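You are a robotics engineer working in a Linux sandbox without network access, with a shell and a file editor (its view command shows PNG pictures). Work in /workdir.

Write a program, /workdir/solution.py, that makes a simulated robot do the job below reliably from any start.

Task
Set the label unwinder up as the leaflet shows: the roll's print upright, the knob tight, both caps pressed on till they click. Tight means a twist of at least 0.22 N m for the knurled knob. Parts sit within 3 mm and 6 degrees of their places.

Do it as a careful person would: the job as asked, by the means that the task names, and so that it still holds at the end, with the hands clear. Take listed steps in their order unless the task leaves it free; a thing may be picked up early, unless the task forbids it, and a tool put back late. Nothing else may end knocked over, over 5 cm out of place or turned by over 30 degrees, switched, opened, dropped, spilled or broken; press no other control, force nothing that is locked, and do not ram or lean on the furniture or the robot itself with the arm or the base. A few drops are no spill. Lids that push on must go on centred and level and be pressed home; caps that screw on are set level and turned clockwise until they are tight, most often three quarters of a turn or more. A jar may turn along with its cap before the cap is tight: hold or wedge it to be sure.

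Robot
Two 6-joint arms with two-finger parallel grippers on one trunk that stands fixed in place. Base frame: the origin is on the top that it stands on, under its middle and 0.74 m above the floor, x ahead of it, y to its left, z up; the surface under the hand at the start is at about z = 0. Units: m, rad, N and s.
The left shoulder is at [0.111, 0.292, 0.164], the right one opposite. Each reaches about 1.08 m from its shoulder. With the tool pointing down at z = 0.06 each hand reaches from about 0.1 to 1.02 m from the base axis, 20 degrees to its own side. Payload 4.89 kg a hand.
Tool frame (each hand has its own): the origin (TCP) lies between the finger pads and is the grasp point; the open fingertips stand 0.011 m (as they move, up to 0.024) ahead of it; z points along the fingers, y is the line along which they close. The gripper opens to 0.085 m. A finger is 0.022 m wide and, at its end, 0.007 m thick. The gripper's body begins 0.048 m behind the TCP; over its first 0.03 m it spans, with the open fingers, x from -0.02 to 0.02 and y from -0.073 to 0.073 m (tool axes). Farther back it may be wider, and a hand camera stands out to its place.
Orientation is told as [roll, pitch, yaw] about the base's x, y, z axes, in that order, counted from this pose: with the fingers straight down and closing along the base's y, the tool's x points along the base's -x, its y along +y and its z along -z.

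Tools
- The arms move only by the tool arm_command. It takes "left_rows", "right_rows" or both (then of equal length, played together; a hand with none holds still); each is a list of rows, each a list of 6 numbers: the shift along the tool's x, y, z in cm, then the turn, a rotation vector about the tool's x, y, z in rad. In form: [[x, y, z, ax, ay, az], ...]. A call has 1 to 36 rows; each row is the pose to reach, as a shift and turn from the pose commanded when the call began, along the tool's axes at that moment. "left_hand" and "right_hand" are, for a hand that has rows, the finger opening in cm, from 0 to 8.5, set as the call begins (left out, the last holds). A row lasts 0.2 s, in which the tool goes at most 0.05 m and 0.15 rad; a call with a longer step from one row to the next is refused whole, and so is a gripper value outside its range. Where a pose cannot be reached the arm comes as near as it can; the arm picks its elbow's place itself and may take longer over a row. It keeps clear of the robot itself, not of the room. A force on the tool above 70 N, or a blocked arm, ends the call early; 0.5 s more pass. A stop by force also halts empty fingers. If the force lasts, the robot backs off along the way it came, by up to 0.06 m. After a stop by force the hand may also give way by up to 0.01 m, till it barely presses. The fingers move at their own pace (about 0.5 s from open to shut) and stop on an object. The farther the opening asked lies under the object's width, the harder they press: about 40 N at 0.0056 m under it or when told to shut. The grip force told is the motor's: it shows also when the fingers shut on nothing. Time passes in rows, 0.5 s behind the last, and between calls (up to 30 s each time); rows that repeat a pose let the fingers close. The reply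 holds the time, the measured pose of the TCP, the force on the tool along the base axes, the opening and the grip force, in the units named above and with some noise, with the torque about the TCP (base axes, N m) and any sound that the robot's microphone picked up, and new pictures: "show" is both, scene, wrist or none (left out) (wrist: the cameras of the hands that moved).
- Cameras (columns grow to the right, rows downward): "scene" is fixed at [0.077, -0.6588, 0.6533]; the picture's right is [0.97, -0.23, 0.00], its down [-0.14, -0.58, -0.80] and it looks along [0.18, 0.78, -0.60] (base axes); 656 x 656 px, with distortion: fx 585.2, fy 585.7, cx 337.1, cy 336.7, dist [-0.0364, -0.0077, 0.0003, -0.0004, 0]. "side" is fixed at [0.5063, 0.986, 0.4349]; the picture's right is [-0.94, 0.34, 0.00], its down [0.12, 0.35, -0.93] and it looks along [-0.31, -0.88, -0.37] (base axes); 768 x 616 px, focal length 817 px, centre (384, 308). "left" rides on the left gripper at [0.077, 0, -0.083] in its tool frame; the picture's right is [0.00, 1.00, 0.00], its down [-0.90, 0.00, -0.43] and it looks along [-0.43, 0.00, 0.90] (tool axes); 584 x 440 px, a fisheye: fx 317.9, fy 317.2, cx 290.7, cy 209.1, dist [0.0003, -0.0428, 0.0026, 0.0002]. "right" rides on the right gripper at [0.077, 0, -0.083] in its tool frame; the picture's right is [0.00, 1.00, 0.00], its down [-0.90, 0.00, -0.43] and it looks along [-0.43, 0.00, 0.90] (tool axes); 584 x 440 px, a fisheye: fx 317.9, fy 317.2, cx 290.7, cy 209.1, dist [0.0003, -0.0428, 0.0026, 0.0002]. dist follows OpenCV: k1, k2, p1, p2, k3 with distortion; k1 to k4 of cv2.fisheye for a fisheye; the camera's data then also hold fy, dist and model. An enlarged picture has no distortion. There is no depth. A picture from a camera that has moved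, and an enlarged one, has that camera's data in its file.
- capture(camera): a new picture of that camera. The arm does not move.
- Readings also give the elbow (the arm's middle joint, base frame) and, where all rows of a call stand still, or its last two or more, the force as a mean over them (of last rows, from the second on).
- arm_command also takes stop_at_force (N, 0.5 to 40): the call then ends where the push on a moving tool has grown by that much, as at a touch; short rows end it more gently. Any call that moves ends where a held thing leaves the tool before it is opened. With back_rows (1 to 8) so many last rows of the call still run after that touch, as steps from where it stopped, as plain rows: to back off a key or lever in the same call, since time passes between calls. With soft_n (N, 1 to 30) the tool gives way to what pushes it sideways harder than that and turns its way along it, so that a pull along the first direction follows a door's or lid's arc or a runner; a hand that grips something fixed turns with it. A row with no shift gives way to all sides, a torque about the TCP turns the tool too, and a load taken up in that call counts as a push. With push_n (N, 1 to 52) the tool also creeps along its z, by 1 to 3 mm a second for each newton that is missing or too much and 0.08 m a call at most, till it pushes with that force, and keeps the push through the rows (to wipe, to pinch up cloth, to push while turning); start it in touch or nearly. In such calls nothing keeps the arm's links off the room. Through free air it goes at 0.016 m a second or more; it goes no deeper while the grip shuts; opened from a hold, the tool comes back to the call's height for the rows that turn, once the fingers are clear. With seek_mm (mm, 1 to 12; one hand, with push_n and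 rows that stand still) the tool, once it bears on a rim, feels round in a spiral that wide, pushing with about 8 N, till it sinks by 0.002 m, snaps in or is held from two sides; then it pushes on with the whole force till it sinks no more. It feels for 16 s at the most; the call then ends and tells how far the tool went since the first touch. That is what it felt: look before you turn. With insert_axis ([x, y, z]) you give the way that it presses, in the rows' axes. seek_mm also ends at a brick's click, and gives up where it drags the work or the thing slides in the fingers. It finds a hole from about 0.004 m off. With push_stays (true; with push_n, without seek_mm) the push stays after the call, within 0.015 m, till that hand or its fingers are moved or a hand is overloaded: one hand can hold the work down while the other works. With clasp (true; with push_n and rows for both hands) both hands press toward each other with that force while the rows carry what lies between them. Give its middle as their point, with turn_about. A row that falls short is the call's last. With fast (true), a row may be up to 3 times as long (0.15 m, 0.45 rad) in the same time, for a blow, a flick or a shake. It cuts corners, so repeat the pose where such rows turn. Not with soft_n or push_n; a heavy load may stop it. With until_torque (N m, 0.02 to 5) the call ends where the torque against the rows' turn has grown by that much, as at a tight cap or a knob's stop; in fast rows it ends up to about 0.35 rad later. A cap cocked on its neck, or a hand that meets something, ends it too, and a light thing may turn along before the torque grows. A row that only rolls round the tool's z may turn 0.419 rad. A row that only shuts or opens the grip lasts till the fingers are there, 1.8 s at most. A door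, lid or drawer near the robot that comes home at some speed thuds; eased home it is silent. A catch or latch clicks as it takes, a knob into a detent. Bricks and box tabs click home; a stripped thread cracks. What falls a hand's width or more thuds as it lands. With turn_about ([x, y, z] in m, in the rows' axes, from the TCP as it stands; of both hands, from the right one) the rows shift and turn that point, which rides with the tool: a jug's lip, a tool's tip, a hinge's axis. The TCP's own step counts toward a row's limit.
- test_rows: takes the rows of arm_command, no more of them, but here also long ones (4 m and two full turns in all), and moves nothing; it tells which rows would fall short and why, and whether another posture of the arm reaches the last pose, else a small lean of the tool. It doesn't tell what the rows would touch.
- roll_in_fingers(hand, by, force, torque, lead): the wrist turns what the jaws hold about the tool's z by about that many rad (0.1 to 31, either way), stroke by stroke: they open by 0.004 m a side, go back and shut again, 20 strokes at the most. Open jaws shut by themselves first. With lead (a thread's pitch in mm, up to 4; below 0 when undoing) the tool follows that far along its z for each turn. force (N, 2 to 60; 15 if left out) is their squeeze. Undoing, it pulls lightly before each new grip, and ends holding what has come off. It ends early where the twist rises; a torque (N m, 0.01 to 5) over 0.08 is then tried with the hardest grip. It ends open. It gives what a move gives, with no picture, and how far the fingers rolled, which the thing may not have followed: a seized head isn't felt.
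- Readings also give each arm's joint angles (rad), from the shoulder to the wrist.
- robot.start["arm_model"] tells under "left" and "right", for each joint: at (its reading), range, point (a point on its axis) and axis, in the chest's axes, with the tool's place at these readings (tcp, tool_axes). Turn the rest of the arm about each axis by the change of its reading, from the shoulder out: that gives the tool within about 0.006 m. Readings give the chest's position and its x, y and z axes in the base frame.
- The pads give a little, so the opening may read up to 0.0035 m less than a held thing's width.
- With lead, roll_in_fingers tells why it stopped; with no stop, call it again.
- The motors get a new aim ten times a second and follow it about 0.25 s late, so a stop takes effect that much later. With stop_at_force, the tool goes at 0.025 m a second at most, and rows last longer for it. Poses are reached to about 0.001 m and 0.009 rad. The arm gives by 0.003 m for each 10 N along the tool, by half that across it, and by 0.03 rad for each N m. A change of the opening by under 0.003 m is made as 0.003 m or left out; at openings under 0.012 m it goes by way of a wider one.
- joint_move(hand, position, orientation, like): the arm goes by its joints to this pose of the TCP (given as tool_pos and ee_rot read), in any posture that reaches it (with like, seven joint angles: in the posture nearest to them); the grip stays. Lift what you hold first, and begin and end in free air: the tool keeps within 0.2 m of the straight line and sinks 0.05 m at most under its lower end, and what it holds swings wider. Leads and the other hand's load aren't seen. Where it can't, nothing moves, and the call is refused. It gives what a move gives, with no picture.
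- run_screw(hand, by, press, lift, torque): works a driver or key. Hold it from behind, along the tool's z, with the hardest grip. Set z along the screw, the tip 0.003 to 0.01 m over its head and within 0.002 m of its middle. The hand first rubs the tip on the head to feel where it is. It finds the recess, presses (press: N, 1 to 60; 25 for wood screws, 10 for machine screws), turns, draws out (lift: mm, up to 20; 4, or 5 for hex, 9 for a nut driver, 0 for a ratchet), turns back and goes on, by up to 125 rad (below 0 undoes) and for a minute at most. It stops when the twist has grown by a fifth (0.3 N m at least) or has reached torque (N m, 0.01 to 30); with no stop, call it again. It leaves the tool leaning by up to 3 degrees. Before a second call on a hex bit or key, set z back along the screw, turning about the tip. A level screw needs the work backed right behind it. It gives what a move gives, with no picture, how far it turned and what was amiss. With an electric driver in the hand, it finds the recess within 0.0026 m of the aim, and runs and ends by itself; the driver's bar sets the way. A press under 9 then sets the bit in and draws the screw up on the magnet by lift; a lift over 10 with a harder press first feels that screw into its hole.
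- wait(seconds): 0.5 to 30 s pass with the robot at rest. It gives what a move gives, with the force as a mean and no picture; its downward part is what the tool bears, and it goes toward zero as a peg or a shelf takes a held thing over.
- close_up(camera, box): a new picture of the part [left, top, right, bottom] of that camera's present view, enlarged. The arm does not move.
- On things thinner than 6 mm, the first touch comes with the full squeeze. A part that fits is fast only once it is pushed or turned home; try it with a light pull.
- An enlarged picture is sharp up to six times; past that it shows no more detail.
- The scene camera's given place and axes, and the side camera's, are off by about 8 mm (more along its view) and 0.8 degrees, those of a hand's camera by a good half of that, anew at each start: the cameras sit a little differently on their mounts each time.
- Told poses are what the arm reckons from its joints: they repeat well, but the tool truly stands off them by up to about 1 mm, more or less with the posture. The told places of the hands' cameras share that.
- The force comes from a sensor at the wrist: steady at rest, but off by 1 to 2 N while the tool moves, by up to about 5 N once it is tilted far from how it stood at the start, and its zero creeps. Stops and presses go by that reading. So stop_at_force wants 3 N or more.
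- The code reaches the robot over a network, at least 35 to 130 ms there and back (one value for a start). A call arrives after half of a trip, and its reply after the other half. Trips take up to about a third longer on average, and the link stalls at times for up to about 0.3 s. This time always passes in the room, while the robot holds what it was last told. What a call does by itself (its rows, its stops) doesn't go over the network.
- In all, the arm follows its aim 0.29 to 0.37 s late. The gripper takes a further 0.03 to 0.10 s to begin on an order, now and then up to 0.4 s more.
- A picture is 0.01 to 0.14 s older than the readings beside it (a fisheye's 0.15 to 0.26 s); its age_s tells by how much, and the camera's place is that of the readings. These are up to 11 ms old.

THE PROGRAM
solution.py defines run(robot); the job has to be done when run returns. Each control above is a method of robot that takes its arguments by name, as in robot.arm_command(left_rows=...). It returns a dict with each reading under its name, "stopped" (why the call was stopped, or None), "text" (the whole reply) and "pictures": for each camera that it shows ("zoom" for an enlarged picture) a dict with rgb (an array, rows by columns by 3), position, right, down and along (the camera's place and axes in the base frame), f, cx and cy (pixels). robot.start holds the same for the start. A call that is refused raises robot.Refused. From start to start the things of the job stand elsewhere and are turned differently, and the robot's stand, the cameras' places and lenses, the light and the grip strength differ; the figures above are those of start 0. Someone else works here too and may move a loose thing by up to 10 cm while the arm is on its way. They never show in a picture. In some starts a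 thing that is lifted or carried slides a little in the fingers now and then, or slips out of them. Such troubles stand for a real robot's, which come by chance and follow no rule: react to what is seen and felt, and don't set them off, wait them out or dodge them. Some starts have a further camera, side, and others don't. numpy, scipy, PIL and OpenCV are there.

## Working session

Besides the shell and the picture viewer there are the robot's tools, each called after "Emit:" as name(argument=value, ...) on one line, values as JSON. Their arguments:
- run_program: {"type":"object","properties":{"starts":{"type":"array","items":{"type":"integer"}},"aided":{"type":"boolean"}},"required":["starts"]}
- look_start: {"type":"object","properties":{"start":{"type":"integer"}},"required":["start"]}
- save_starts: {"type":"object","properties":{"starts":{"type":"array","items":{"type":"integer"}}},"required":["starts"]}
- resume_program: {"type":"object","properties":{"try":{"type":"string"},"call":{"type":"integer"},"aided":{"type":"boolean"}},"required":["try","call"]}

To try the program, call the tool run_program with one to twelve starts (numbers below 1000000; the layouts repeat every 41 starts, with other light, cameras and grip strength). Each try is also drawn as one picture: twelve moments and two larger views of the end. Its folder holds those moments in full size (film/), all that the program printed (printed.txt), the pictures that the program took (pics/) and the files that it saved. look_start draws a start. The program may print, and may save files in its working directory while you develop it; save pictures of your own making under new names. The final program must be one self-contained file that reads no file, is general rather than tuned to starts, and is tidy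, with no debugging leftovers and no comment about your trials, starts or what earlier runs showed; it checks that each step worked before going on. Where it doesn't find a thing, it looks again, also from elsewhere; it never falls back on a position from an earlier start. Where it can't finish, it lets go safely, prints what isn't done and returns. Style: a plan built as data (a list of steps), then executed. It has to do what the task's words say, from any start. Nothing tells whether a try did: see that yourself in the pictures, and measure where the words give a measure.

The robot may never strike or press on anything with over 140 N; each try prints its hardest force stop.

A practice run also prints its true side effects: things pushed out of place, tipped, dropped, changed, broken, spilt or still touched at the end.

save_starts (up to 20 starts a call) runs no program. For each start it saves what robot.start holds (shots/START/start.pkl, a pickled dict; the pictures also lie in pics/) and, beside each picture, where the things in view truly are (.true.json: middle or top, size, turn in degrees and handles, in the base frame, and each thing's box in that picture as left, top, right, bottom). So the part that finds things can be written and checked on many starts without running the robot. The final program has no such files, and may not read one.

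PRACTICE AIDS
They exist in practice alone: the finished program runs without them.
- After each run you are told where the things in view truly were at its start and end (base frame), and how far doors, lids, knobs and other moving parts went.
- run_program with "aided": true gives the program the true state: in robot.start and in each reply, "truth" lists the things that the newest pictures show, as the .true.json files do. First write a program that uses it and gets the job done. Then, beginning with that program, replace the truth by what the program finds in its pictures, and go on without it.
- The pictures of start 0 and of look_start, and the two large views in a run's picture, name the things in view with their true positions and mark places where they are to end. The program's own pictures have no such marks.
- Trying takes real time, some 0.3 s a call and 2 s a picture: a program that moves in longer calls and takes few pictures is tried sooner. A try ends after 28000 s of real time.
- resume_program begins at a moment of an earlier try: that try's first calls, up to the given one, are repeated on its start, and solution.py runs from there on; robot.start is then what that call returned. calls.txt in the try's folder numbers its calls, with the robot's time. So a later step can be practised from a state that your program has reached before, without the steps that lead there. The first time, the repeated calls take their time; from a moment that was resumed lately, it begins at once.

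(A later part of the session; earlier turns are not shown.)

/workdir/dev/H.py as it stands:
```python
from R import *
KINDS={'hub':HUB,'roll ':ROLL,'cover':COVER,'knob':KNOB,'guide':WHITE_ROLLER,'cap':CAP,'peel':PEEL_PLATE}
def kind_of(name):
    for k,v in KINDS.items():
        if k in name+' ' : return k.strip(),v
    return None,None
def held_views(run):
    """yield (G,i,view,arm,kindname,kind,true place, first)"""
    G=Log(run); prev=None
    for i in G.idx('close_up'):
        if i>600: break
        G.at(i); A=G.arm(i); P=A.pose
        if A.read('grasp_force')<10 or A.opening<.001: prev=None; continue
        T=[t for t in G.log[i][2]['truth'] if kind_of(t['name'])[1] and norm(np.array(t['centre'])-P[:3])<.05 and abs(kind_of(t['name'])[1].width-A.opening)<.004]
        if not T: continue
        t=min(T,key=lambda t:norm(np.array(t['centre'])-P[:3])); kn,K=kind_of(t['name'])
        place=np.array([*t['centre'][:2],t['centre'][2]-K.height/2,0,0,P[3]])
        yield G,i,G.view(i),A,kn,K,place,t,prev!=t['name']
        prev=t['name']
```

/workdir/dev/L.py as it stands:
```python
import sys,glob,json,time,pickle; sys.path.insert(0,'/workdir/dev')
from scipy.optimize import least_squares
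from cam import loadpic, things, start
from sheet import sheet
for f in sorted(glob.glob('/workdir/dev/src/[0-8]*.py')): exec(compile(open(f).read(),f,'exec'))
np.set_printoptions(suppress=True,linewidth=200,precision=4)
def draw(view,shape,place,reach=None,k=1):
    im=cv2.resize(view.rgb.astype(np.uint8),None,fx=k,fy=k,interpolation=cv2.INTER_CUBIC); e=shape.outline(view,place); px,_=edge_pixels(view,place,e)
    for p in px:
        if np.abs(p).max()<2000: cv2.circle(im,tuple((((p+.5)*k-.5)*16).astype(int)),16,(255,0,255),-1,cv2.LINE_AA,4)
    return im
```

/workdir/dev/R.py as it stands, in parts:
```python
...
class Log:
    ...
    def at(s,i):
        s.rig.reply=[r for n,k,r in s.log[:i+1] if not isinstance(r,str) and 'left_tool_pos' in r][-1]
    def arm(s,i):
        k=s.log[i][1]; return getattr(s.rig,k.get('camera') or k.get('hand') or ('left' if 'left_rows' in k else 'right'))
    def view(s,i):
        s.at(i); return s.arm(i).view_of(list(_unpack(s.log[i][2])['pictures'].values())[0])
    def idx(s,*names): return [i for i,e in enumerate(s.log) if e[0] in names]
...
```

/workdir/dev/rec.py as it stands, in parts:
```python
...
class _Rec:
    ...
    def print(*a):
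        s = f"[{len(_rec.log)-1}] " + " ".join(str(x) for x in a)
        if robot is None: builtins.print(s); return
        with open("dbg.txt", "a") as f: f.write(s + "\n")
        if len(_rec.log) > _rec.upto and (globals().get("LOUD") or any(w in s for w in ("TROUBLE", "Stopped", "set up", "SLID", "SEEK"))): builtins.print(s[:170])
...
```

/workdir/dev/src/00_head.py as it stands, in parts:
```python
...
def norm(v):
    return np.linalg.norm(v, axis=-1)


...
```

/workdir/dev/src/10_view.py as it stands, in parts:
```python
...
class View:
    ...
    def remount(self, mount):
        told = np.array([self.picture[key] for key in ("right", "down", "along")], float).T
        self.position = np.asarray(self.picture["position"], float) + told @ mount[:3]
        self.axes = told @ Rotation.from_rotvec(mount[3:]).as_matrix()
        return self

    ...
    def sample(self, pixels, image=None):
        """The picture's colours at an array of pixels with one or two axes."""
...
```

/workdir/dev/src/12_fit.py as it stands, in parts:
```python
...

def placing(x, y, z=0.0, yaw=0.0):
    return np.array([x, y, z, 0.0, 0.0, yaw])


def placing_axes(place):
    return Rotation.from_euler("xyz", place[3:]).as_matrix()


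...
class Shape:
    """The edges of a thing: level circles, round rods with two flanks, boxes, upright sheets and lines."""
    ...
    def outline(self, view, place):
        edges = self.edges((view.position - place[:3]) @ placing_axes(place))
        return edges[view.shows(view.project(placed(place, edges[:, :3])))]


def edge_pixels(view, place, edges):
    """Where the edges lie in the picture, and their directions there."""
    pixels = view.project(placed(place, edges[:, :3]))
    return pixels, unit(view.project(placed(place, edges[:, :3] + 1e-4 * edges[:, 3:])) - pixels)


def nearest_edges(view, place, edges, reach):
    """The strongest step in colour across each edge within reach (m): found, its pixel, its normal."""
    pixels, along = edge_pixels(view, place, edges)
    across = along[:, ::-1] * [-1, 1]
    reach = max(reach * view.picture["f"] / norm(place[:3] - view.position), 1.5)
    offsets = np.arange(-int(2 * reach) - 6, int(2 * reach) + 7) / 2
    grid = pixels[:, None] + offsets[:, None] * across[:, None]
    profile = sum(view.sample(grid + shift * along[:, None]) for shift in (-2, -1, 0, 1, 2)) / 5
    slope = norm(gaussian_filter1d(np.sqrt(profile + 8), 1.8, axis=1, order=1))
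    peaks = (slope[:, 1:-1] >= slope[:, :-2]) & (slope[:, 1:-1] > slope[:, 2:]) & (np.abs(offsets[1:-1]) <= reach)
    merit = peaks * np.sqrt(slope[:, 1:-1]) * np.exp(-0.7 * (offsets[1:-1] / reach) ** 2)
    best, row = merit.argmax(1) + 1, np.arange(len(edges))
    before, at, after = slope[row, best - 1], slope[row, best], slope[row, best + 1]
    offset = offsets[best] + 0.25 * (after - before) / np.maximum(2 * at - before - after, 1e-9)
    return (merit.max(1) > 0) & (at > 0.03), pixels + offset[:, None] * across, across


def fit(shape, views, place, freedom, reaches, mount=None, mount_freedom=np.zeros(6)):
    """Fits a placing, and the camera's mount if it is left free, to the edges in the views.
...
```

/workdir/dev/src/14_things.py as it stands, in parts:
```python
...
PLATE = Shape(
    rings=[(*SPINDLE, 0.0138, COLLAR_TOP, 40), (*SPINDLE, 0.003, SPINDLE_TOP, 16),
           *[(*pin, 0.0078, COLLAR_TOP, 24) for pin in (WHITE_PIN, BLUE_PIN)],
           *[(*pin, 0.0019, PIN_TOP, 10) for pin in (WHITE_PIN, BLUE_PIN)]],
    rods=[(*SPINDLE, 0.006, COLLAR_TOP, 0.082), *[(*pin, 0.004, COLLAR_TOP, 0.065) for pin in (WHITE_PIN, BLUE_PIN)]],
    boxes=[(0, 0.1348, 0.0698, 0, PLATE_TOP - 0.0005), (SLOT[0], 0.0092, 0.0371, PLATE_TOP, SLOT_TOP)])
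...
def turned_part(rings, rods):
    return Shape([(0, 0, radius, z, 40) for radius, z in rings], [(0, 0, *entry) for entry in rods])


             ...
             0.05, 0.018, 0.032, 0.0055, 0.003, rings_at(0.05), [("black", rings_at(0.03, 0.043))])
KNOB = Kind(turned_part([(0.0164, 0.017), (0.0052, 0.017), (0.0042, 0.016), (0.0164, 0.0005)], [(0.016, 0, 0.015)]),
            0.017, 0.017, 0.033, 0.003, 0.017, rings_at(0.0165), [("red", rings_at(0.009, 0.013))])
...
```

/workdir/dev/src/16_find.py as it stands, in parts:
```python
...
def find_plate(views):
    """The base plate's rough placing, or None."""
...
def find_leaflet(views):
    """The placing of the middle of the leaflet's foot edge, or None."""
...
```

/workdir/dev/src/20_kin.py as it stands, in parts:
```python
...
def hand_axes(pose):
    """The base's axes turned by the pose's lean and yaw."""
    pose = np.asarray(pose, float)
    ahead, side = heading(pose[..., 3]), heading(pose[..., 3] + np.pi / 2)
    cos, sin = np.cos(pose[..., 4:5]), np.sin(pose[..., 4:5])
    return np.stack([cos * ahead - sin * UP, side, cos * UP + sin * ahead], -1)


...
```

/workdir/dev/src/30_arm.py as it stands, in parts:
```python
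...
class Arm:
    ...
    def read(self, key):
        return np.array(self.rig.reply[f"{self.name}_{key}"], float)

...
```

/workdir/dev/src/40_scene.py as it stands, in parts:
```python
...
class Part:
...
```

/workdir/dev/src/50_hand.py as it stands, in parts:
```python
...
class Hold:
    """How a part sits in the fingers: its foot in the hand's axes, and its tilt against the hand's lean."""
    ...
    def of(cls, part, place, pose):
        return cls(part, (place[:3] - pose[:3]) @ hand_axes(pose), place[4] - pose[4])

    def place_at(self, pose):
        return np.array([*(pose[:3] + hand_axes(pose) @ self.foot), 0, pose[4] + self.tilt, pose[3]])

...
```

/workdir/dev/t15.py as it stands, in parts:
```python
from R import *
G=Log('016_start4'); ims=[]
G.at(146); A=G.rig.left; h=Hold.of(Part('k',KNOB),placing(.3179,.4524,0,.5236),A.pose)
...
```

View /workdir/dev/o.png

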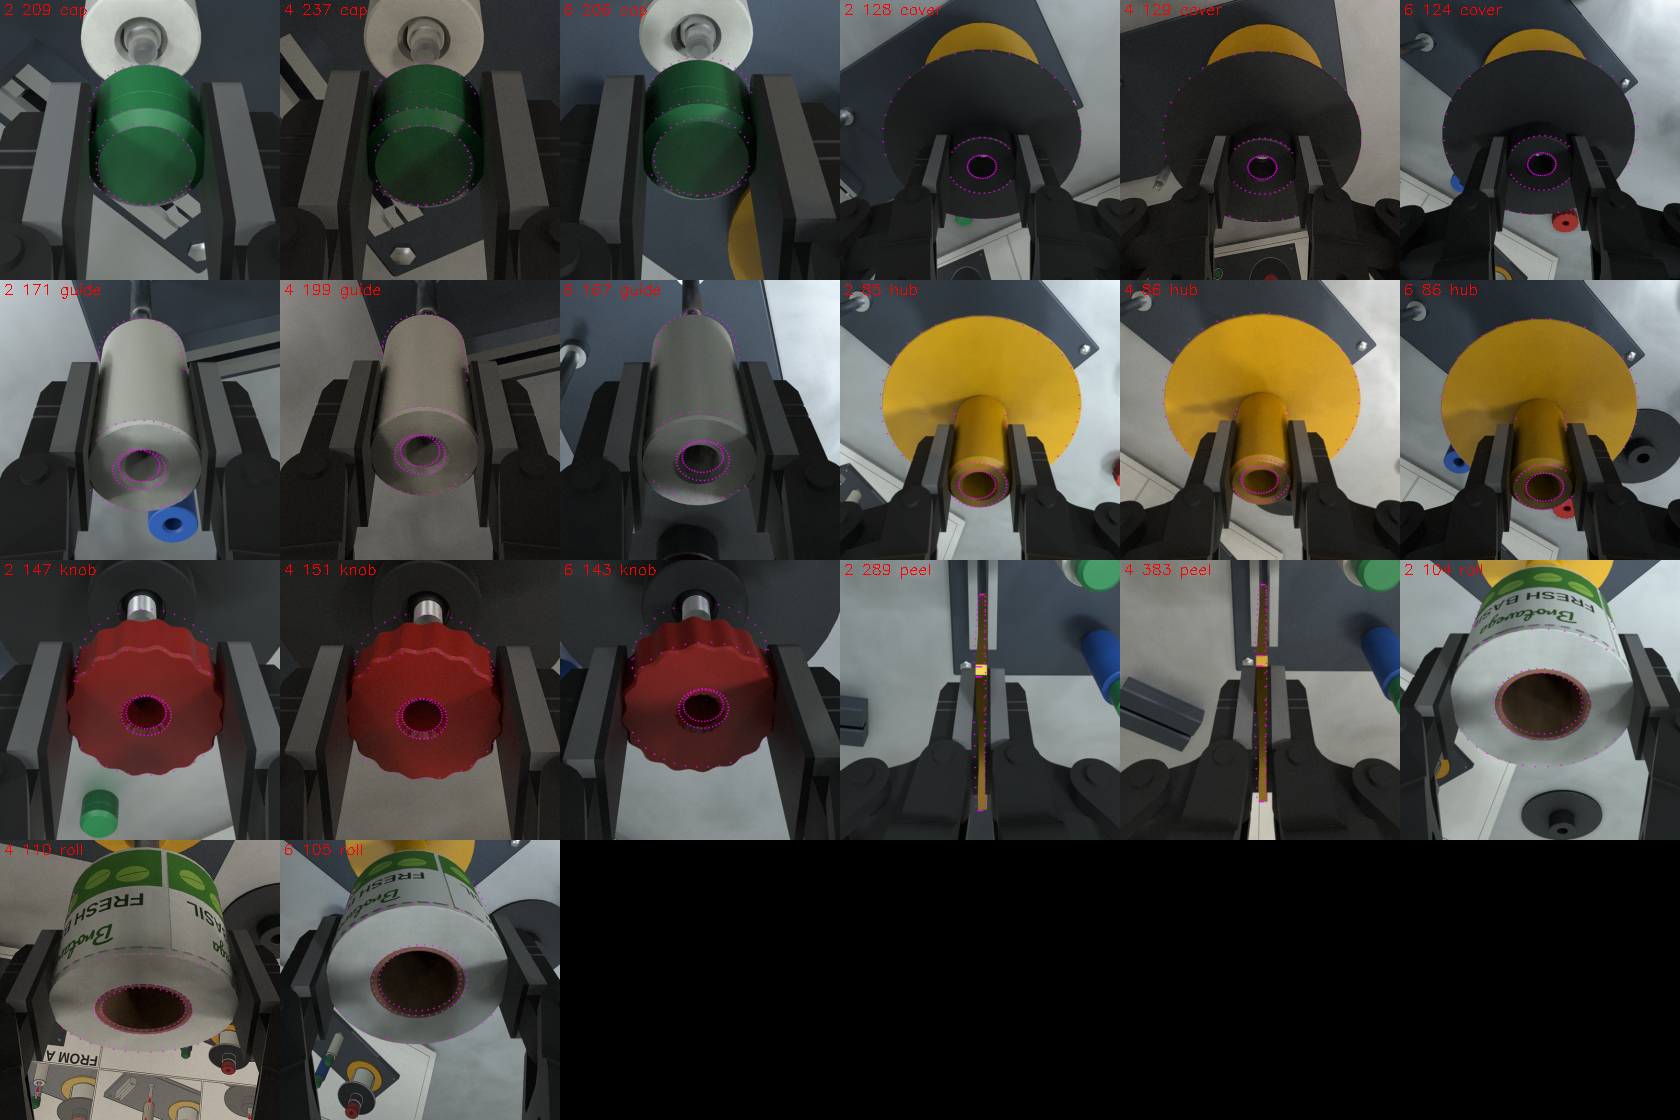

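```bash
cd /workdir/dev; cat > t.py <<'E'
from H import *
def strengths(view, place, edges, reach):
    pixels, along = edge_pixels(view, place, edges)
    across = along[:, ::-1] * [-1, 1]
    reach = max(reach * view.picture["f"] / norm(place[:3] - view.position), 1.5)
    offsets = np.arange(-int(2 * reach) - 6, int(2 * reach) + 7) / 2
    grid = pixels[:, None] + offsets[:, None] * across[:, None]
    profile = sum(view.sample(grid + shift * along[:, None]) for shift in (-2, -1, 0, 1, 2)) / 5
    slope = norm(gaussian_filter1d(np.sqrt(profile + 8), 1.8, axis=1, order=1))
    return (slope*(np.abs(offsets)<=reach)).max(1)
res={}
knobs=[]
for run in ['016_start2','016_start4','016_start6']:
    for G,i,v,A,kn,K,place,t,first in held_views(run):
        if kn=='knob': knobs.append((v,place))
        if len(res.setdefault((kn,run[-1]),[]))>1: continue
        p,_,met=fit(K.shape,[v],place,[.001,.001,.001,0,0,0],[.001,.0005])
        s=strengths(v,p,K.shape.outline(v,p),.0003)
        q=p+[.002,.002,-.003,0,0,0]; s2=strengths(v,q,K.shape.outline(v,q),.0003)
        res[kn,run[-1]].append((np.percentile(s,[10,30,50,80]).round(2),np.percentile(s2,[30,50,80]).round(2),round(v.picture['f']/norm(p[:3]-v.position)/1000,1)))
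for k in sorted(res): print(k,*res[k][-1])
for z in np.arange(0.001,0.010,.001):
    sh=turned_part([(0.0164,z)],[(0.016,z,0.015)]); tot=[]
    for v,place in knobs:
        p,_,met=fit(turned_part([(0.0164, 0.017), (0.0052, 0.017), (0.0042, 0.016)],[]),[v],place,[.001,.001,.0005,0,0,0],[.001,.0005])
        tot.append(np.mean(np.minimum(strengths(v,p,sh.outline(v,p),.0004),.3)))
    print(round(z,4),np.mean(tot).round(3))
E
python3 t.py
```

```text
('cap', '2') [0.24 0.46 0.62 0.79] [0.03 0.03 0.11] 11.3
('cap', '4') [0.32 0.48 0.66 1.01] [0.06 0.08 0.22] 11.4
('cap', '6') [0.21 0.5  0.73 0.97] [0.07 0.1  0.79] 11.0
('cover', '2') [0.24 0.36 0.48 0.81] [0.03 0.03 0.18] 4.0
('cover', '4') [0.16 0.38 0.58 1.16] [0.05 0.07 0.24] 4.0
('cover', '6') [0.34 0.42 0.51 0.95] [0.25 0.38 0.5 ] 3.9
('guide', '2') [0.02 0.03 0.08 0.47] [0.02 0.04 0.06] 6.6
('guide', '4') [0.04 0.07 0.15 0.66] [0.04 0.05 0.08] 6.4
('guide', '6') [0.02 0.04 0.06 0.16] [0.04 0.07 0.15] 6.3
('hub', '2') [0.32 0.5  0.77 1.1 ] [0.31 0.45 0.93] 4.0
('hub', '4') [0.04 0.07 0.13 0.55] [0.04 0.07 0.28] 3.9
('hub', '6') [0.21 0.41 0.78 1.04] [0.17 0.37 0.78] 4.0
('knob', '2') [0.06 0.27 0.39 0.85] [0.03 0.04 0.13] 8.7
('knob', '4') [0.09 0.29 0.44 0.78] [0.07 0.09 0.16] 8.7
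('knob', '6') [0.04 0.06 0.09 0.37] [0.07 0.16 0.43] 8.5
('peel', '2') [0.1  0.22 0.36 1.31] [0.02 0.02 0.14] 4.4
('peel', '4') [0.04 0.06 0.09 0.82] [0.13 0.27 0.82] 4.6
('roll', '2') [0.17 0.53 0.7  1.08] [0.11 0.29 0.86] 4.6
('roll', '4') [0.22 0.67 0.91 1.23] [0.04 0.08 0.6 ] 5.2
('roll', '6') [0.04 0.08 0.18 0.61] [0.07 0.29 0.8 ] 4.5
0.001 0.143
0.002 0.153
0.003 0.17
0.004 0.208
0.005 0.238
0.006 0.226
0.007 0.178
0.008 0.128
0.009 0.11
```

```bash
cd /workdir/dev; python3 - <<'E'
import re
p='src/12_fit.py'; s=open(p).read()
s=s.replace('''    peaks = (slope[:, 1:-1] >= slope[:, :-2]) & (slope[:, 1:-1] > slope[:, 2:]) & (np.abs(offsets[1:-1]) <= reach)
''','''    peaks = ((slope[:, 1:-1] >= np.maximum(slope[:, :-2], FAINTEST_EDGE)) & (slope[:, 1:-1] > slope[:, 2:])
             & (np.abs(offsets[1:-1]) <= reach))
''').replace("(merit.max(1) > 0) & (at > 0.03)","merit.max(1) > 0")
s=s.replace('''def placing(x, y''','''FAINTEST_EDGE = 0.12        # weaker steps in colour are taken for grain


def placing(x, y''',1)
open(p,'w').write(s)
p='src/14_things.py'; s=open(p).read()
s=s.replace("(0.0164, 0.0005)], [(0.016, 0, 0.015)])","(0.0164, 0.0053)], [(0.016, 0.005, 0.015)])")
open(p,'w').write(s)
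E
cat > t.py <<'E'
from H import *
import L
for run in ['016_start2','016_start4','016_start6']:
    print(run)
    for G,i,v,A,kn,K,place,t,first in held_views(run):
        if i>400: break
        P=A.pose
        if first:
            p,_,met0=fit(K.shape,[v],place,[.003,.002,.001,0,0,0],[.003,.002,.001,.0005,.0003])
            hold=Hold.of(Part('',K),p,P); t0=Hold.of(Part('',K),place,P).foot
            continue
        exp=hold.place_at(P)
        out=[]
        for dz in (0,.004,.008):
            p,_,met=fit(K.shape,[v],exp-[0,0,dz,0,0,0],[.004,.002,.004,0,.08,0],[.003,.002,.001,.0005,.0003])
            h=Hold.of(hold.part,p,P); out.append(f"{((h.foot-hold.foot)*1000).round(1)} {(h.tilt-hold.tilt)*57.3:.1f} m{met:.2f}")
        print(i,kn,f'{met0:.2f} true',((Hold.of(hold.part,place,P).foot-t0)*1000).round(0),t['tilt'],'|',' | '.join(out))
E
python3 t.py
```

```text
016_start2
85 hub 0.73 true [ 0. -1. -0.] 0 | [-0.8  0.3 -0.6] 0.6 m0.79 | [-0.4  0.5 -1.3] -2.7 m0.25 | [ 0.1  0.1 -2.4] -4.0 m0.17
104 roll 0.65 true [ 0. -0.  0.] 0 | [ 0.4  0.1 -0. ] -0.2 m0.66 | [-0.6  0.1 -1.9] 0.5 m0.27 | [-0.1  0.  -6.2] -0.5 m0.16
128 cover 0.64 true [0. 1. 0.] 0 | [0.3 0.  0.1] -0.0 m0.71 | [0.3 0.  0.1] -0.0 m0.71 | [  0.5  -0.1 -11. ] 6.4 m0.12
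147 knob 0.66 true [-0.  1. -1.] 1 | [-0.9 -0.1  0.1] 1.4 m0.68 | [-0.8 -0.1  0.1] 1.3 m0.68 | [  1.1  -0.2 -12.2] -3.1 m0.16
171 guide 0.72 true [-0. -0.  0.] 0 | [-0.1  0.2  0.1] -0.2 m0.75 | [-0.1  0.2  0.1] -0.2 m0.73 | [ 1.   0.2 -9.2] -2.5 m0.20
190 guide 0.69 true [-0.  0.  0.] 1 | [-0.3 -0.2 -0.1] 0.1 m0.63 | [ 1.  -0.8 -3.3] 1.8 m0.29 | [ 2.3 -0.6 -8.8] -4.0 m0.15
209 cap 0.89 true [-0.  1. -0.] 0 | [0.1 0.4 0.1] -0.3 m0.88 | [-2.2  0.4  6. ] -13.5 m0.63 | [-1.2  0.4 -3. ] -0.5 m0.32
228 cap 0.96 true [-1.  0.  0.] 0 | [-0.2  0.2 -0.3] -0.2 m0.96 | [-1.   0.1  2.8] -12.8 m0.59 | [0.2 0.3 0.7] -12.1 m0.53
289 peel 0.58 true [ 0. -0.  1.] 0 | [-0.3  0.2  0.4] -0.1 m0.62 | [-1.   0.3  4.5] -4.0 m0.53 | [ 3.   0.1 -7.7] -1.2 m0.38
292 peel 0.58 true [-1.  0. -0.] 2 | [-0.5 -0.5  0.2] -0.0 m0.59 | [ 2.8 -0.5 -7.6] -1.2 m0.45 | [ 2.8 -0.5 -7.6] -1.2 m0.45
295 peel 0.58 true [-1.  0.  0.] 0 | [-3.8 -0.3  2. ] 1.6 m0.60 | [-0.8 -0.3 -5.7] 0.6 m0.46 | [-0.8 -0.3 -5.7] 0.6 m0.46
298 peel 0.58 true [-1.  1.  0.] 0 | [-2.7 -0.1  1.3] 1.3 m0.62 | [ 0.4 -0.  -6.5] 0.3 m0.39 | [ 0.4 -0.  -6.5] 0.3 m0.39
301 peel 0.58 true [ 1. -0. -0.] 1 | [ 4.2 -0.9 -2.5] -1.7 m0.35 | [  0.2  -1.1 -10.6] 2.3 m0.46 | [  1.   -1.2 -13.1] 3.0 m0.44
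306 peel 0.58 true [-2. -0.  1.] 2 | [ 0.3 -0.2  0.4] -0.2 m0.52 | [  4.6  -0.6 -10.8] -0.6 m0.41 | [  4.9  -0.6 -11.5] -0.4 m0.42
311 peel 0.58 true [ 0.  0. -0.] 0 | [0.4 0.1 0. ] -0.3 m0.74 | [ 3.8  0.1 -8.5] -1.3 m0.58 | [ 1.   0.1 -6.8] -0.0 m0.55
316 peel 0.58 true [-1. -0.  0.] 0 | [ 0.3 -0.2 -0. ] -0.2 m0.74 | [ 3.7 -0.3 -8.5] -1.1 m0.60 | [ 1.2 -0.3 -7. ] -0.0 m0.56
321 peel 0.58 true [-1. -0.  0.] 1 | [ 0.2 -0.4  0.4] -0.0 m0.66 | [ 3.7 -0.6 -8.2] -1.0 m0.49 | [ 1.4 -0.5 -6.8] -0.0 m0.48
326 peel 0.58 true [0. 0. 1.] 0 | [ 0.2 -0.3  0.1] 0.2 m0.72 | [ 3.6 -0.4 -8.3] -0.7 m0.58 | [ 1.2 -0.3 -6.8] 0.3 m0.52
331 peel 0.58 true [-0. -0.  1.] 0 | [-0.4 -0.2  0.6] 0.4 m0.65 | [ 3.1 -0.2 -8. ] -0.6 m0.58 | [ 3.1 -0.2 -8. ] -0.6 m0.58
336 peel 0.58 true [-0. -1.  0.] 0 | [-0.1 -0.4  0.2] 0.4 m0.65 | [ 3.4 -0.6 -8.2] -0.6 m0.49 | [ 3.4 -0.6 -8.2] -0.6 m0.49
341 peel 0.58 true [-1.  1.  0.] 0 | [-0.4 -0.1  0.3] 0.6 m0.75 | [ 3.  -0.1 -8.1] -0.4 m0.60 | [ 3.  -0.1 -8.1] -0.4 m0.61
346 peel 0.58 true [-1.  0.  0.] 0 | [-0.3  0.   0.4] 0.8 m0.73 | [ 3.1 -0.  -8. ] -0.1 m0.61 | [ 3.1 -0.  -8. ] -0.1 m0.61
351 peel 0.58 true [-1.  0.  1.] 1 | [-0.8 -0.6  0.5] 1.1 m0.35 | [  4.2  -1.  -13. ] 1.5 m0.53 | [  4.3  -1.  -13.4] 1.6 m0.52
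356 peel 0.58 true [-3.  0.  1.] 4 | [-0.6 -0.3  0.5] 1.5 m0.68 | [ 2.7 -0.3 -7.8] 0.5 m0.60 | [ 2.7 -0.3 -7.8] 0.5 m0.60
361 peel 0.58 true [-2.  0.  1.] 0 | [-0.4 -0.2  1. ] -1.3 m0.65 | [ 2.4 -0.3 -7.8] 0.9 m0.59 | [ 2.4 -0.3 -7.8] 0.9 m0.59
366 peel 0.58 true [-2.  0.  1.] 0 | [-0.5 -0.1  1. ] -1.2 m0.68 | [ 2.2 -0.2 -7.8] 1.1 m0.61 | [ 2.2 -0.2 -7.8] 1.1 m0.61
371 peel 0.58 true [-1.  0.  1.] 0 | [-0.2  0.   0.8] -1.2 m0.59 | [ 2.5 -0.2 -7.8] 1.1 m0.53 | [ 2.5 -0.2 -7.8] 1.1 m0.53
376 peel 0.58 true [-1. -1.  1.] 0 | [-0.8 -0.1  0.8] -0.9 m0.66 | [ 1.9 -0.2 -7.7] 1.4 m0.55 | [ 1.9 -0.2 -7.7] 1.4 m0.55
381 peel 0.58 true [-2.  0.  1.] 0 | [-1.7 -0.3  0.5] 2.2 m0.67 | [ 1.7 -0.4 -7.8] 1.3 m0.57 | [ 1.7 -0.4 -7.9] 1.3 m0.57
386 peel 0.58 true [-1.  0.  1.] 0 | [-0.6  0.2  1. ] -1.0 m0.62 | [ 2.1  0.1 -7.8] 1.3 m0.61 | [ 2.1  0.1 -7.8] 1.3 m0.61
391 peel 0.58 true [-1.  0.  1.] 1 | [-0.7  0.2  1.5] -0.9 m0.58 | [ 2.   0.1 -7.4] 1.4 m0.53 | [ 2.   0.1 -7.4] 1.4 m0.53
396 peel 0.58 true [-2. -0.  1.] 0 | [-0.7 -0.4  1. ] -0.9 m0.38 | [  3.   -0.8 -10.7] 2.2 m0.47 | [  3.2  -0.8 -11.4] 2.4 m0.48
016_start4
86 hub 0.61 true [-1.  0. -1.] 0 | [-0.2 -0.2 -0.9] 0.6 m0.79 | [ 0.2  0.1 -1.9] -2.3 m0.29 | [ 0.9  0.1 -3. ] -5.9 m0.20
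110 roll 0.71 true [-1.  0. -0.] 0 | [ 0.1  0.4 -0.6] -0.1 m0.68 | [-0.6  0.3 -0.1] -1.6 m0.54 | [-3.   0.3 -6.8] 0.3 m0.15
129 cover 0.64 true [-0. -0. -0.] 0 | [ 0.2 -0.8 -0.2] -0.2 m0.64 | [ 0.2 -0.8 -0.2] -0.2 m0.66 | [ -0.6   0.1 -10.3] 8.5 m0.17
132 cover 0.64 true [ 0.  0. -0.] 0 | [-0.3 -0.5  0.4] -0.1 m0.57 | [-0.3 -0.5  0.4] -0.1 m0.58 | [ -0.6  -0.3 -10.7] 8.5 m0.17
151 knob 0.64 true [ 0.  0. -0.] 3 | [-1.1 -0.3  0.7] 1.0 m0.59 | [-0.3 -0.3 -0. ] 0.4 m0.58 | [-0.8  0.2 -7.3] -4.6 m0.13
154 knob 0.64 true [ 1.  0. -0.] 6 | [-0.7 -0.3  0.5] 0.8 m0.59 | [-0.7 -0.3  0.4] 0.7 m0.59 | [ 0.9 -0.1 -3.9] -11.7 m0.16
158 knob 0.64 true [-0.  0. -1.] 3 | [-0.4 -0.3 -0.4] 0.1 m0.65 | [-0.4 -0.3 -0.4] 0.1 m0.65 | [  0.1  -0.3 -10.1] -3.4 m0.12
175 knob 0.61 true [0. 0. 1.] 2 | [-0.9  0.1  1.4] 1.1 m0.70 | [-0.8  0.1  1.4] 1.1 m0.70 | [  1.3   0.4 -12.3] -1.4 m0.13
199 guide 0.62 true [ 1. -1. -5.] 0 | [-2.   0.3  0.3] -0.8 m0.29 | [ 0.3  0.5 -5. ] -0.4 m0.72 | [ 0.3  0.5 -5. ] -0.4 m0.73
218 guide 0.80 true [-0. -1.  0.] 0 | [-0.3 -0.3 -0.4] 0.0 m0.82 | [ 3.2 -0.4 -8.8] 4.4 m0.37 | [  1.5  -0.1 -10.3] -1.1 m0.15
237 cap 0.91 true [ 0. -0.  1.] 1 | [ 0.1 -0.1  0. ] -0.2 m0.97 | [-2.   0.1  5.4] -13.0 m0.62 | [-1.9 -0.1 -5.1] 5.4 m0.38
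240 cap 0.91 true [0. 0. 1.] 0 | [0.2 0.2 0.3] -0.4 m0.99 | [-6.8  0.3  8.5] -5.5 m0.47 | [-2.  -0.2 -0.6] -2.1 m0.29
242 cap 0.91 true [0. 0. 1.] 0 | [0.2 0.3 0.3] -0.5 m0.97 | [-6.8  0.1  8.6] -5.3 m0.48 | [-2.2 -0.  -0.2] -2.4 m0.35
244 cap 0.91 true [-0.  0.  3.] 0 | [-0.4 -0.   2. ] 0.2 m0.97 | [-4.9  0.3  5.7] -3.4 m0.40 | [-2.4 -0.   0.3] -10.0 m0.28
262 cap 0.99 true [ 0. -0.  1.] 0 | [ 0.3 -0.  -0.2] -0.3 m0.98 | [-0.6 -0.   3. ] -12.8 m0.67 | [-0.7 -0.1 -3.8] -0.4 m0.29
383 peel 0.61 true [1. 0. 1.] 0 | [0.1 0.1 0.1] 0.2 m0.61 | [0.5 0.1 0.5] -2.9 m0.60 | [ -0.    0.  -10.3] 2.7 m0.50
016_start6
86 hub 0.80 true [ 0. -0.  0.] 0 | [-0.2  0.4 -0.1] 0.6 m0.73 | [ 0.3  0.4 -1.2] -2.6 m0.23 | [ 1.  -0.1 -3. ] -5.4 m0.18
105 roll 0.64 true [-0.  0.  0.] 0 | [ 0.8  0.1 -0.4] -0.5 m0.75 | [-0.3 -0.2 -2.3] 0.4 m0.25 | [ 0.9 -0.5 -6.9] -0.9 m0.15
124 cover 0.65 true [0. 0. 0.] 0 | [ 0.  -0.1  0.3] 0.0 m0.65 | [ 0.  -0.1  0.2] 0.0 m0.65 | [-1.6 -0.8 -8.4] 10.0 m0.15
143 knob 0.67 true [ 0.  0. -1.] 3 | [-0.7  0.   0.1] 0.6 m0.64 | [-0.6  0.   0. ] 0.6 m0.64 | [ -0.   -0.6 -10. ] -2.3 m0.15
167 guide 0.71 true [-0.  0. -0.] 1 | [-0.5 -0.5 -0.1] -0.0 m0.58 | [  4.7   0.1 -12. ] 4.3 m0.23 | [ 1.1 -0.7 -2.7] -7.4 m0.18
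187 guide 0.82 true [ 0.  1. -0.] 0 | [1.4 0.3 0. ] 0.2 m0.80 | [ 3.9  0.5 -4. ] -6.1 m0.17 | [ 1.8  0.3 -8.9] -0.9 m0.21
206 cap 0.93 true [-0. -0.  0.] 0 | [-0.2 -0.3 -0.1] -0.1 m0.93 | [-2.1 -0.5  5.1] -13.8 m0.64 | [-2.6 -0.4 -0.6] -1.8 m0.30
231 cap 0.76 true [-0. -0.  0.] 1 | [0.5 0.3 0.1] 0.0 m0.92 | [-1.3  0.3  5. ] -13.7 m0.58 | [-2.4 -0.9 -2.2] -6.1 m0.16
234 cap 0.76 true [ 0. -0.  1.] 0 | [0.6 0.3 0.3] 0.1 m0.97 | [-6.1 -0.   8. ] -6.4 m0.57 | [-0.8 -0.7 -1.2] -12.0 m0.25
236 cap 0.76 true [-0. -0.  2.] 0 | [-0.1  0.6  1.4] 0.3 m0.96 | [-6.8  0.2  9.1] -6.3 m0.51 | [ 1.5 -0.6 -5. ] -10.4 m0.23
238 cap 0.76 true [-1. -0.  4.] 0 | [-6.9 -0.  10.7] -6.3 m0.54 | [-2.7  0.1  3.7] -4.2 m0.35 | [ 2.6  0.  -5.7] -9.7 m0.28
240 cap 0.76 true [-1. -0.  4.] 0 | [-6.8  0.  10.9] -6.5 m0.56 | [-2.6  0.4  1.3] 0.4 m0.39 | [ 2.   0.1 -4.6] -9.9 m0.28
245 cap 0.76 true [ 0. -0.  4.] 6 | [-2.1  0.5  8.6] -13.9 m0.54 | [-2.3 -0.   6.9] -9.8 m0.37 | [-2.5 -0.3 -1.4] -3.3 m0.16
250 cap 0.76 true [2. 0. 4.] 14 | [-2.4 -0.3  8.7] -13.9 m0.54 | [-2.  -0.2  8.1] -13.6 m0.49 | [-2.4 -0.1 -1.8] 6.7 m0.24
255 cap 0.76 true [2. 0. 5.] 14 | [-1.8 -0.4  8.4] -13.5 m0.47 | [ 0.2 -0.1  5.3] -12.5 m0.46 | [-1.9 -0.1 -8.7] 9.5 m0.16
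260 cap 0.76 true [ 3. -0.  5.] 14 | [-2.2 -0.6  8.6] -13.8 m0.57 | [ 0.2 -0.2  4.8] -13.0 m0.41 | [-0.3  0.3 -7. ] 0.4 m0.08
265 cap 0.76 true [3. 0. 5.] 14 | [-1.8 -0.3  8.7] -13.8 m0.54 | [0.6 0.1 4.9] -12.5 m0.45 | [ 0.1 -0.2 -9.2] -1.3 m0.27
271 cap 0.76 true [3. 1. 4.] 14 | [-1.2 -0.3  8.2] -13.5 m0.54 | [-0.7 -0.6  6.2] -10.8 m0.34 | [  0.7  -0.1 -10.3] -0.1 m0.21
277 cap 0.76 true [4. 1. 6.] 25 | [-1.5 -0.5  8.7] -14.1 m0.40 | [ 0.1 -0.5  6.1] -14.0 m0.46 | [1.8 0.  0.9] -7.8 m0.13
```

```bash
cd /workdir/dev; cat > ev.py <<'E'
from R import *
import sys
G=Log(sys.argv[1]); a,b=int(sys.argv[2]),int(sys.argv[3]); names=sys.argv[4:]
for i in range(a,min(b+1,len(G.log))):
    n,k,r=G.log[i]
    if isinstance(r,str): print(i,n,'REFUSED',r[:100]); continue
    if 'left_tool_pos' not in r: continue
    G.at(i); A=G.arm(i); P=A.pose
    T=[t for t in r.get('truth',[]) if any(x in t['name'] for x in names)]
    if len(T)>1 and len(names)==1: T=[min(T,key=lambda t:norm(np.array(t['centre'])-P[:3]))]
    print(i,A.name[0],len(k.get(A.name+'_rows',[])) or n,{x:(round(v,1) if isinstance(v,float) else v) for x,v in k.items() if 'rows' not in x and 'axis' not in x} or '',P.round(4),'w',A.opening,A.read('grasp_force'),A.read('contact_force'),str(r.get('stopped') or '').split(': ')[-1][:36],r.get('heard') or '',*[(t['centre'],t['tilt']) for t in T])
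E
python3 ev.py 016_start6 206 212 cap; python3 ev.py 016_start6 231 242 cap;  python3 ev.py 016_start2 209 214 cap; python3 ev.py 016_start2 228 232 cap
cat > t.py <<'E'
from H import *
for run in ['016_start2','016_start4','016_start6']:
    for G,i,v,A,kn,K,place,t,first in held_views(run):
        if kn!='knob': continue
        place[5]=0
        p,_,met=fit(K.shape,[v],place,[.004,.004,.004,0.08,.08,0],[.002,.001,.0005,.0003])
        n=placing_axes(p)[:,2]@hand_axes(A.pose)
        print(run,i,t,(n[:2]*57.3).round(1),round(met,2))
E
python3 t.py
```

```text
207 r 4  [ 0.2509 -0.0545  0.1087  0.784   0.    ] w 0.02 27.2 [-1.   0.2  0.4]   ([0.25, -0.055, 0.09], 0)
208 r 5 {'stop_at_force': 12} [ 0.2507 -0.0545  0.0936  0.781   0.007 ] w 0.02 26.5 [-0.4  0.4 -0.2] the force on the tool changed by as  snap ([0.25, -0.055, 0.075], 0)
209 r 2 {'right_hand': 3.4} [ 0.2505 -0.0546  0.0942  0.781   0.007 ] w 0.0341 0.1 [-0.6  0.3  0.4]   ([0.25, -0.055, 0.075], 0)
210 r 6  [ 0.2504 -0.0543  0.1499  0.783   0.007 ] w 0.0341 0.1 [-0.9  0.2  0. ]   ([0.25, -0.055, 0.075], 0)
212 l 2 {'left_hand': 4.0} [-0.0879  0.6463  0.6799  1.997   0.002 ] w 0.04 0.1 [-0.2 -0.7  0.6]   ([0.25, -0.055, 0.075], 0)
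232 l 4  [ 0.3258 -0.0243  0.1085 -0.789  -0.004 ] w 0.02 26.0 [-0.7 -0.7  0.9]   ([0.326, -0.025, 0.09], 1)
233 l 5 {'stop_at_force': 12} [ 0.3249 -0.0239  0.0934 -0.791  -0.002 ] w 0.0196 27.0 [-2.8  3.3 10.7]  snap ([0.325, -0.025, 0.075], 0)
235 l 2 {'stop_at_force': 12} [ 0.3254 -0.0245  0.0921 -0.791  -0.005 ] w 0.0196 26.5 [-3.8  3.6 18.1]   ([0.325, -0.025, 0.075], 0)
237 l 2 {'stop_at_force': 12} [ 0.3256 -0.0245  0.0902 -0.791  -0.007 ] w 0.0196 26.1 [-3.7  2.  20. ]   ([0.325, -0.025, 0.075], 0)
239 l 4 {'stop_at_force': 12} [ 0.3256 -0.0246  0.09   -0.791  -0.005 ] w 0.0196 26.1 [-0.9 -0.9  2.1] the force on the tool changed by as   ([0.325, -0.025, 0.075], 0)
241 l 3 {'push_n': 14, 'seek_mm': 4} [ 0.3257 -0.0246  0.09   -0.791  -0.004 ] w 0.0196 25.9 [-1.2 -0.5  2.8] it sank and bears again, or is held   ([0.325, -0.025, 0.075], 0)
242 l 5  [ 0.3257 -0.0247  0.1257 -0.791  -0.004 ] w 0.0196 26.0 [-0.6 -0.9  0.3]  pop ([0.325, -0.025, 0.111], 0)
210 l 4  [ 0.3    -0.005   0.1094 -0.783  -0.012 ] w 0.02 39.4 [-0.3 -0.7  0.8]   ([0.3, -0.005, 0.09], 1)
211 l 5 {'stop_at_force': 12} [ 0.3002 -0.0054  0.0944 -0.783  -0.01  ] w 0.02 39.9 [-0.4 -0.5  1.5] the force on the tool changed by as  snap ([0.3, -0.005, 0.075], 0)
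212 l 2 {'left_hand': 3.4} [ 0.3002 -0.0054  0.0944 -0.783  -0.01  ] w 0.0336 0.0 [-0.4 -0.7  0.7]   ([0.3, -0.005, 0.075], 0)
213 l 6  [ 0.2996 -0.0054  0.1496 -0.783  -0.01  ] w 0.034 0.1 [ 0.1 -0.4  0. ]   ([0.3, -0.005, 0.075], 0)
229 l 4  [ 0.3764  0.0242  0.1089 -0.523  -0.003 ] w 0.02 39.6 [-0.4 -0.6 -0.2]   ([0.375, 0.025, 0.091], 1)
230 l 6 {'stop_at_force': 12} [ 0.3759  0.0241  0.0929 -0.525   0.    ] w 0.02 39.4 [-0.8 -0.4  0.5] the force on the tool changed by as  snap ([0.375, 0.025, 0.075], 0)
231 l 2 {'left_hand': 3.4} [ 0.376   0.024   0.0931 -0.525   0.    ] w 0.034 0.2 [-0.3 -0.4  0.4]   ([0.375, 0.025, 0.075], 0)
232 l 6  [ 0.3763  0.0244  0.1506 -0.525   0.    ] w 0.034 0.1 [-0.1 -0.3 -0.2]   ([0.375, 0.025, 0.075], 0)
016_start2 143 {'name': 'knurled knob', 'centre': [0.323, 0.326, 0.009], 'size': [0.034, 0.034, 0.017], 'yaw': -65.0, 'tilt': 1, 'foot_top_z': [0.0, 0.018]} [-0.1 -1.4] 0.65
016_start2 147 {'name': 'knurled knob', 'centre': [0.336, 0.121, 0.123], 'size': [0.034, 0.034, 0.017], 'yaw': -95.0, 'tilt': 1, 'foot_top_z': [0.114, 0.132]} [-0.4 -0.4] 0.68
016_start4 147 {'name': 'knurled knob', 'centre': [0.318, 0.452, 0.009], 'size': [0.034, 0.034, 0.017], 'yaw': -12.0, 'tilt': 3, 'foot_top_z': [-0.001, 0.019]} [ 1.3 -2.1] 0.64
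016_start4 151 {'name': 'knurled knob', 'centre': [0.335, 0.219, 0.123], 'size': [0.034, 0.034, 0.017], 'yaw': -57.0, 'tilt': 3, 'foot_top_z': [0.113, 0.133]} [-0.3 -2. ] 0.7
016_start4 154 {'name': 'knurled knob', 'centre': [0.337, 0.219, 0.104], 'size': [0.034, 0.034, 0.017], 'yaw': -58.0, 'tilt': 6, 'foot_top_z': [0.094, 0.114]} [-0.7 -1.9] 0.74
016_start4 158 {'name': 'knurled knob', 'centre': [0.468, 0.231, 0.108], 'size': [0.034, 0.034, 0.017], 'yaw': -42.0, 'tilt': 3, 'foot_top_z': [0.099, 0.118]} [ 0.5 -1.9] 0.68
016_start4 171 {'name': 'knurled knob', 'centre': [0.471, 0.233, 0.009], 'size': [0.034, 0.034, 0.017], 'yaw': -45.0, 'tilt': 3, 'foot_top_z': [-0.001, 0.019]} [-0.4 -3.1] 0.73
016_start4 175 {'name': 'knurled knob', 'centre': [0.335, 0.22, 0.123], 'size': [0.034, 0.034, 0.017], 'yaw': -38.0, 'tilt': 2, 'foot_top_z': [0.114, 0.133]} [ 1.5 -2. ] 0.72
016_start6 139 {'name': 'knurled knob', 'centre': [0.389, 0.226, 0.009], 'size': [0.034, 0.034, 0.017], 'yaw': -121.0, 'tilt': 3, 'foot_top_z': [-0.001, 0.019]} [0.2 3.1] 0.73
016_start6 143 {'name': 'knurled knob', 'centre': [0.285, 0.069, 0.123], 'size': [0.034, 0.034, 0.017], 'yaw': -121.0, 'tilt': 3, 'foot_top_z': [0.114, 0.133]} [0.5 3.2] 0.73
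```

```bash
cd /workdir/dev; cat > t.py <<'E'
from H import *
for run in ['016_start1','016_start2','016_start3','016_start4','016_start5','016_start6','011_start0']:
    G=Log(run); caps=[i for i in G.idx('capture') if i<50]; views=[G.view(i).remount(np.zeros(6)) for i in caps]
    T=G.log[0][2]['truth']; tp=[t for i in caps for t in G.log[i][2]['truth'] if 'base' in t['name'] or 'unwinder' in t['name']][:1]
    t0=time.time(); pl=find_plate(views); lf=find_leaflet(views)
    print(run,len(views),pl[[0,1,5]],None if lf is None else lf[[0,1,5]],[t['centre'] for i in caps for t in G.log[i][2]['truth'] if t['name']=='leaflet'][:1],round(time.time()-t0,1))
    for nm in ('left','right'):
        vs=[G.view(i).remount(np.zeros(6)) for i in G.idx('close_up')[:8] if G.log[i][1]['camera']==nm]
        if not vs: continue
        plate,mount=pl,np.zeros(6)
        for shape, reaches in ((Shape(boxes=PLATE.boxes[:1]), [0.03, 0.02, 0.012, 0.008, 0.005, 0.003]),(PLATE, [0.003, 0.002, 0.001, 0.0007, 0.0005])):
            plate, mount, met = fit(shape, vs, plate, [0.02, 0.02, 0, 0, 0, 0.03], reaches, mount, [0.006, 0.006, 0.008, 0.01, 0.01, 0.01])
        print('  ',nm,len(vs),plate[[0,1,5]],mount,round(met,2))
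E
python3 t.py
```

```text
016_start1 11 [ 0.2809  0.0998 -1.5701] [0.4664 0.2096 0.0813] [[0.566, 0.222, 0.133]] 6.2
   left 4 [ 0.2846  0.104  -1.572 ] [-0.0035  0.0051 -0.0118 -0.0091  0.0119  0.0087] 0.63
016_start2 11 [ 0.3381  0.0532 -1.5728] [0.5192 0.0451 0.0399] [[0.609, 0.053, 0.133]] 6.1
   left 4 [ 0.3352  0.0546 -1.5704] [-0.0001  0.0025 -0.0007  0.0005  0.0003 -0.0029] 0.71
   right 4 [ 0.3348  0.0554 -1.5708] [ 0.002  -0.0024  0.0018  0.006   0.0006 -0.003 ] 0.69
016_start3 11 [ 0.3245 -0.0014 -1.5724] [ 0.5199  0.1211 -0.0582] [[0.611, 0.127, 0.133]] 5.8
   left 4 [ 0.3352  0.0047 -1.5699] [ 0.0075 -0.002  -0.0003  0.0099  0.0012 -0.0083] 0.69
016_start4 11 [ 0.3347  0.1524 -1.5707] [0.5375 0.2377 0.0022] [[0.625, 0.239, 0.133]] 6.2
   left 4 [ 0.3354  0.1544 -1.5728] [ 0.0017  0.0029 -0.0019  0.0018 -0.0034  0.0004] 0.73
   right 4 [ 0.3347  0.1558 -1.5705] [ 0.0016 -0.0039  0.0054 -0.0022  0.0041  0.0015] 0.57
016_start5 11 [ 0.2882  0.0051 -1.5694] [0.4885 0.1225 0.0172] [[0.58, 0.123, 0.133]] 6.0
   left 4 [ 0.285   0.0045 -1.5711] [-0.0024  0.0022 -0.0164 -0.0054 -0.0018  0.0043] 0.78
016_start6 11 [ 0.2853  0.0057 -1.5632] [0.4647 0.0791 0.0802] [[0.565, 0.084, 0.133]] 6.3
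   left 4 [ 0.2859  0.0054 -1.5702] [-0.0042 -0.0019 -0.0022  0.0031  0.0024 -0.0008] 0.76
   right 4 [ 0.2857  0.005  -1.5698] [-0.004   0.0025  0.0121  0.0047  0.0053  0.0066] 0.76
011_start0 11 [ 0.3361  0.0563 -1.5667] [ 0.5413  0.0871 -0.0016] [[0.632, 0.089, 0.133]] 5.6
   left 4 [ 0.3345  0.0544 -1.5732] [ 0.0015 -0.0031 -0.0056 -0.0005 -0.001   0.0036] 0.72
   right 4 [ 0.3343  0.0554 -1.5697] [-0.0017 -0.0006  0.0056  0.0045  0.0012  0.0037] 0.72
```

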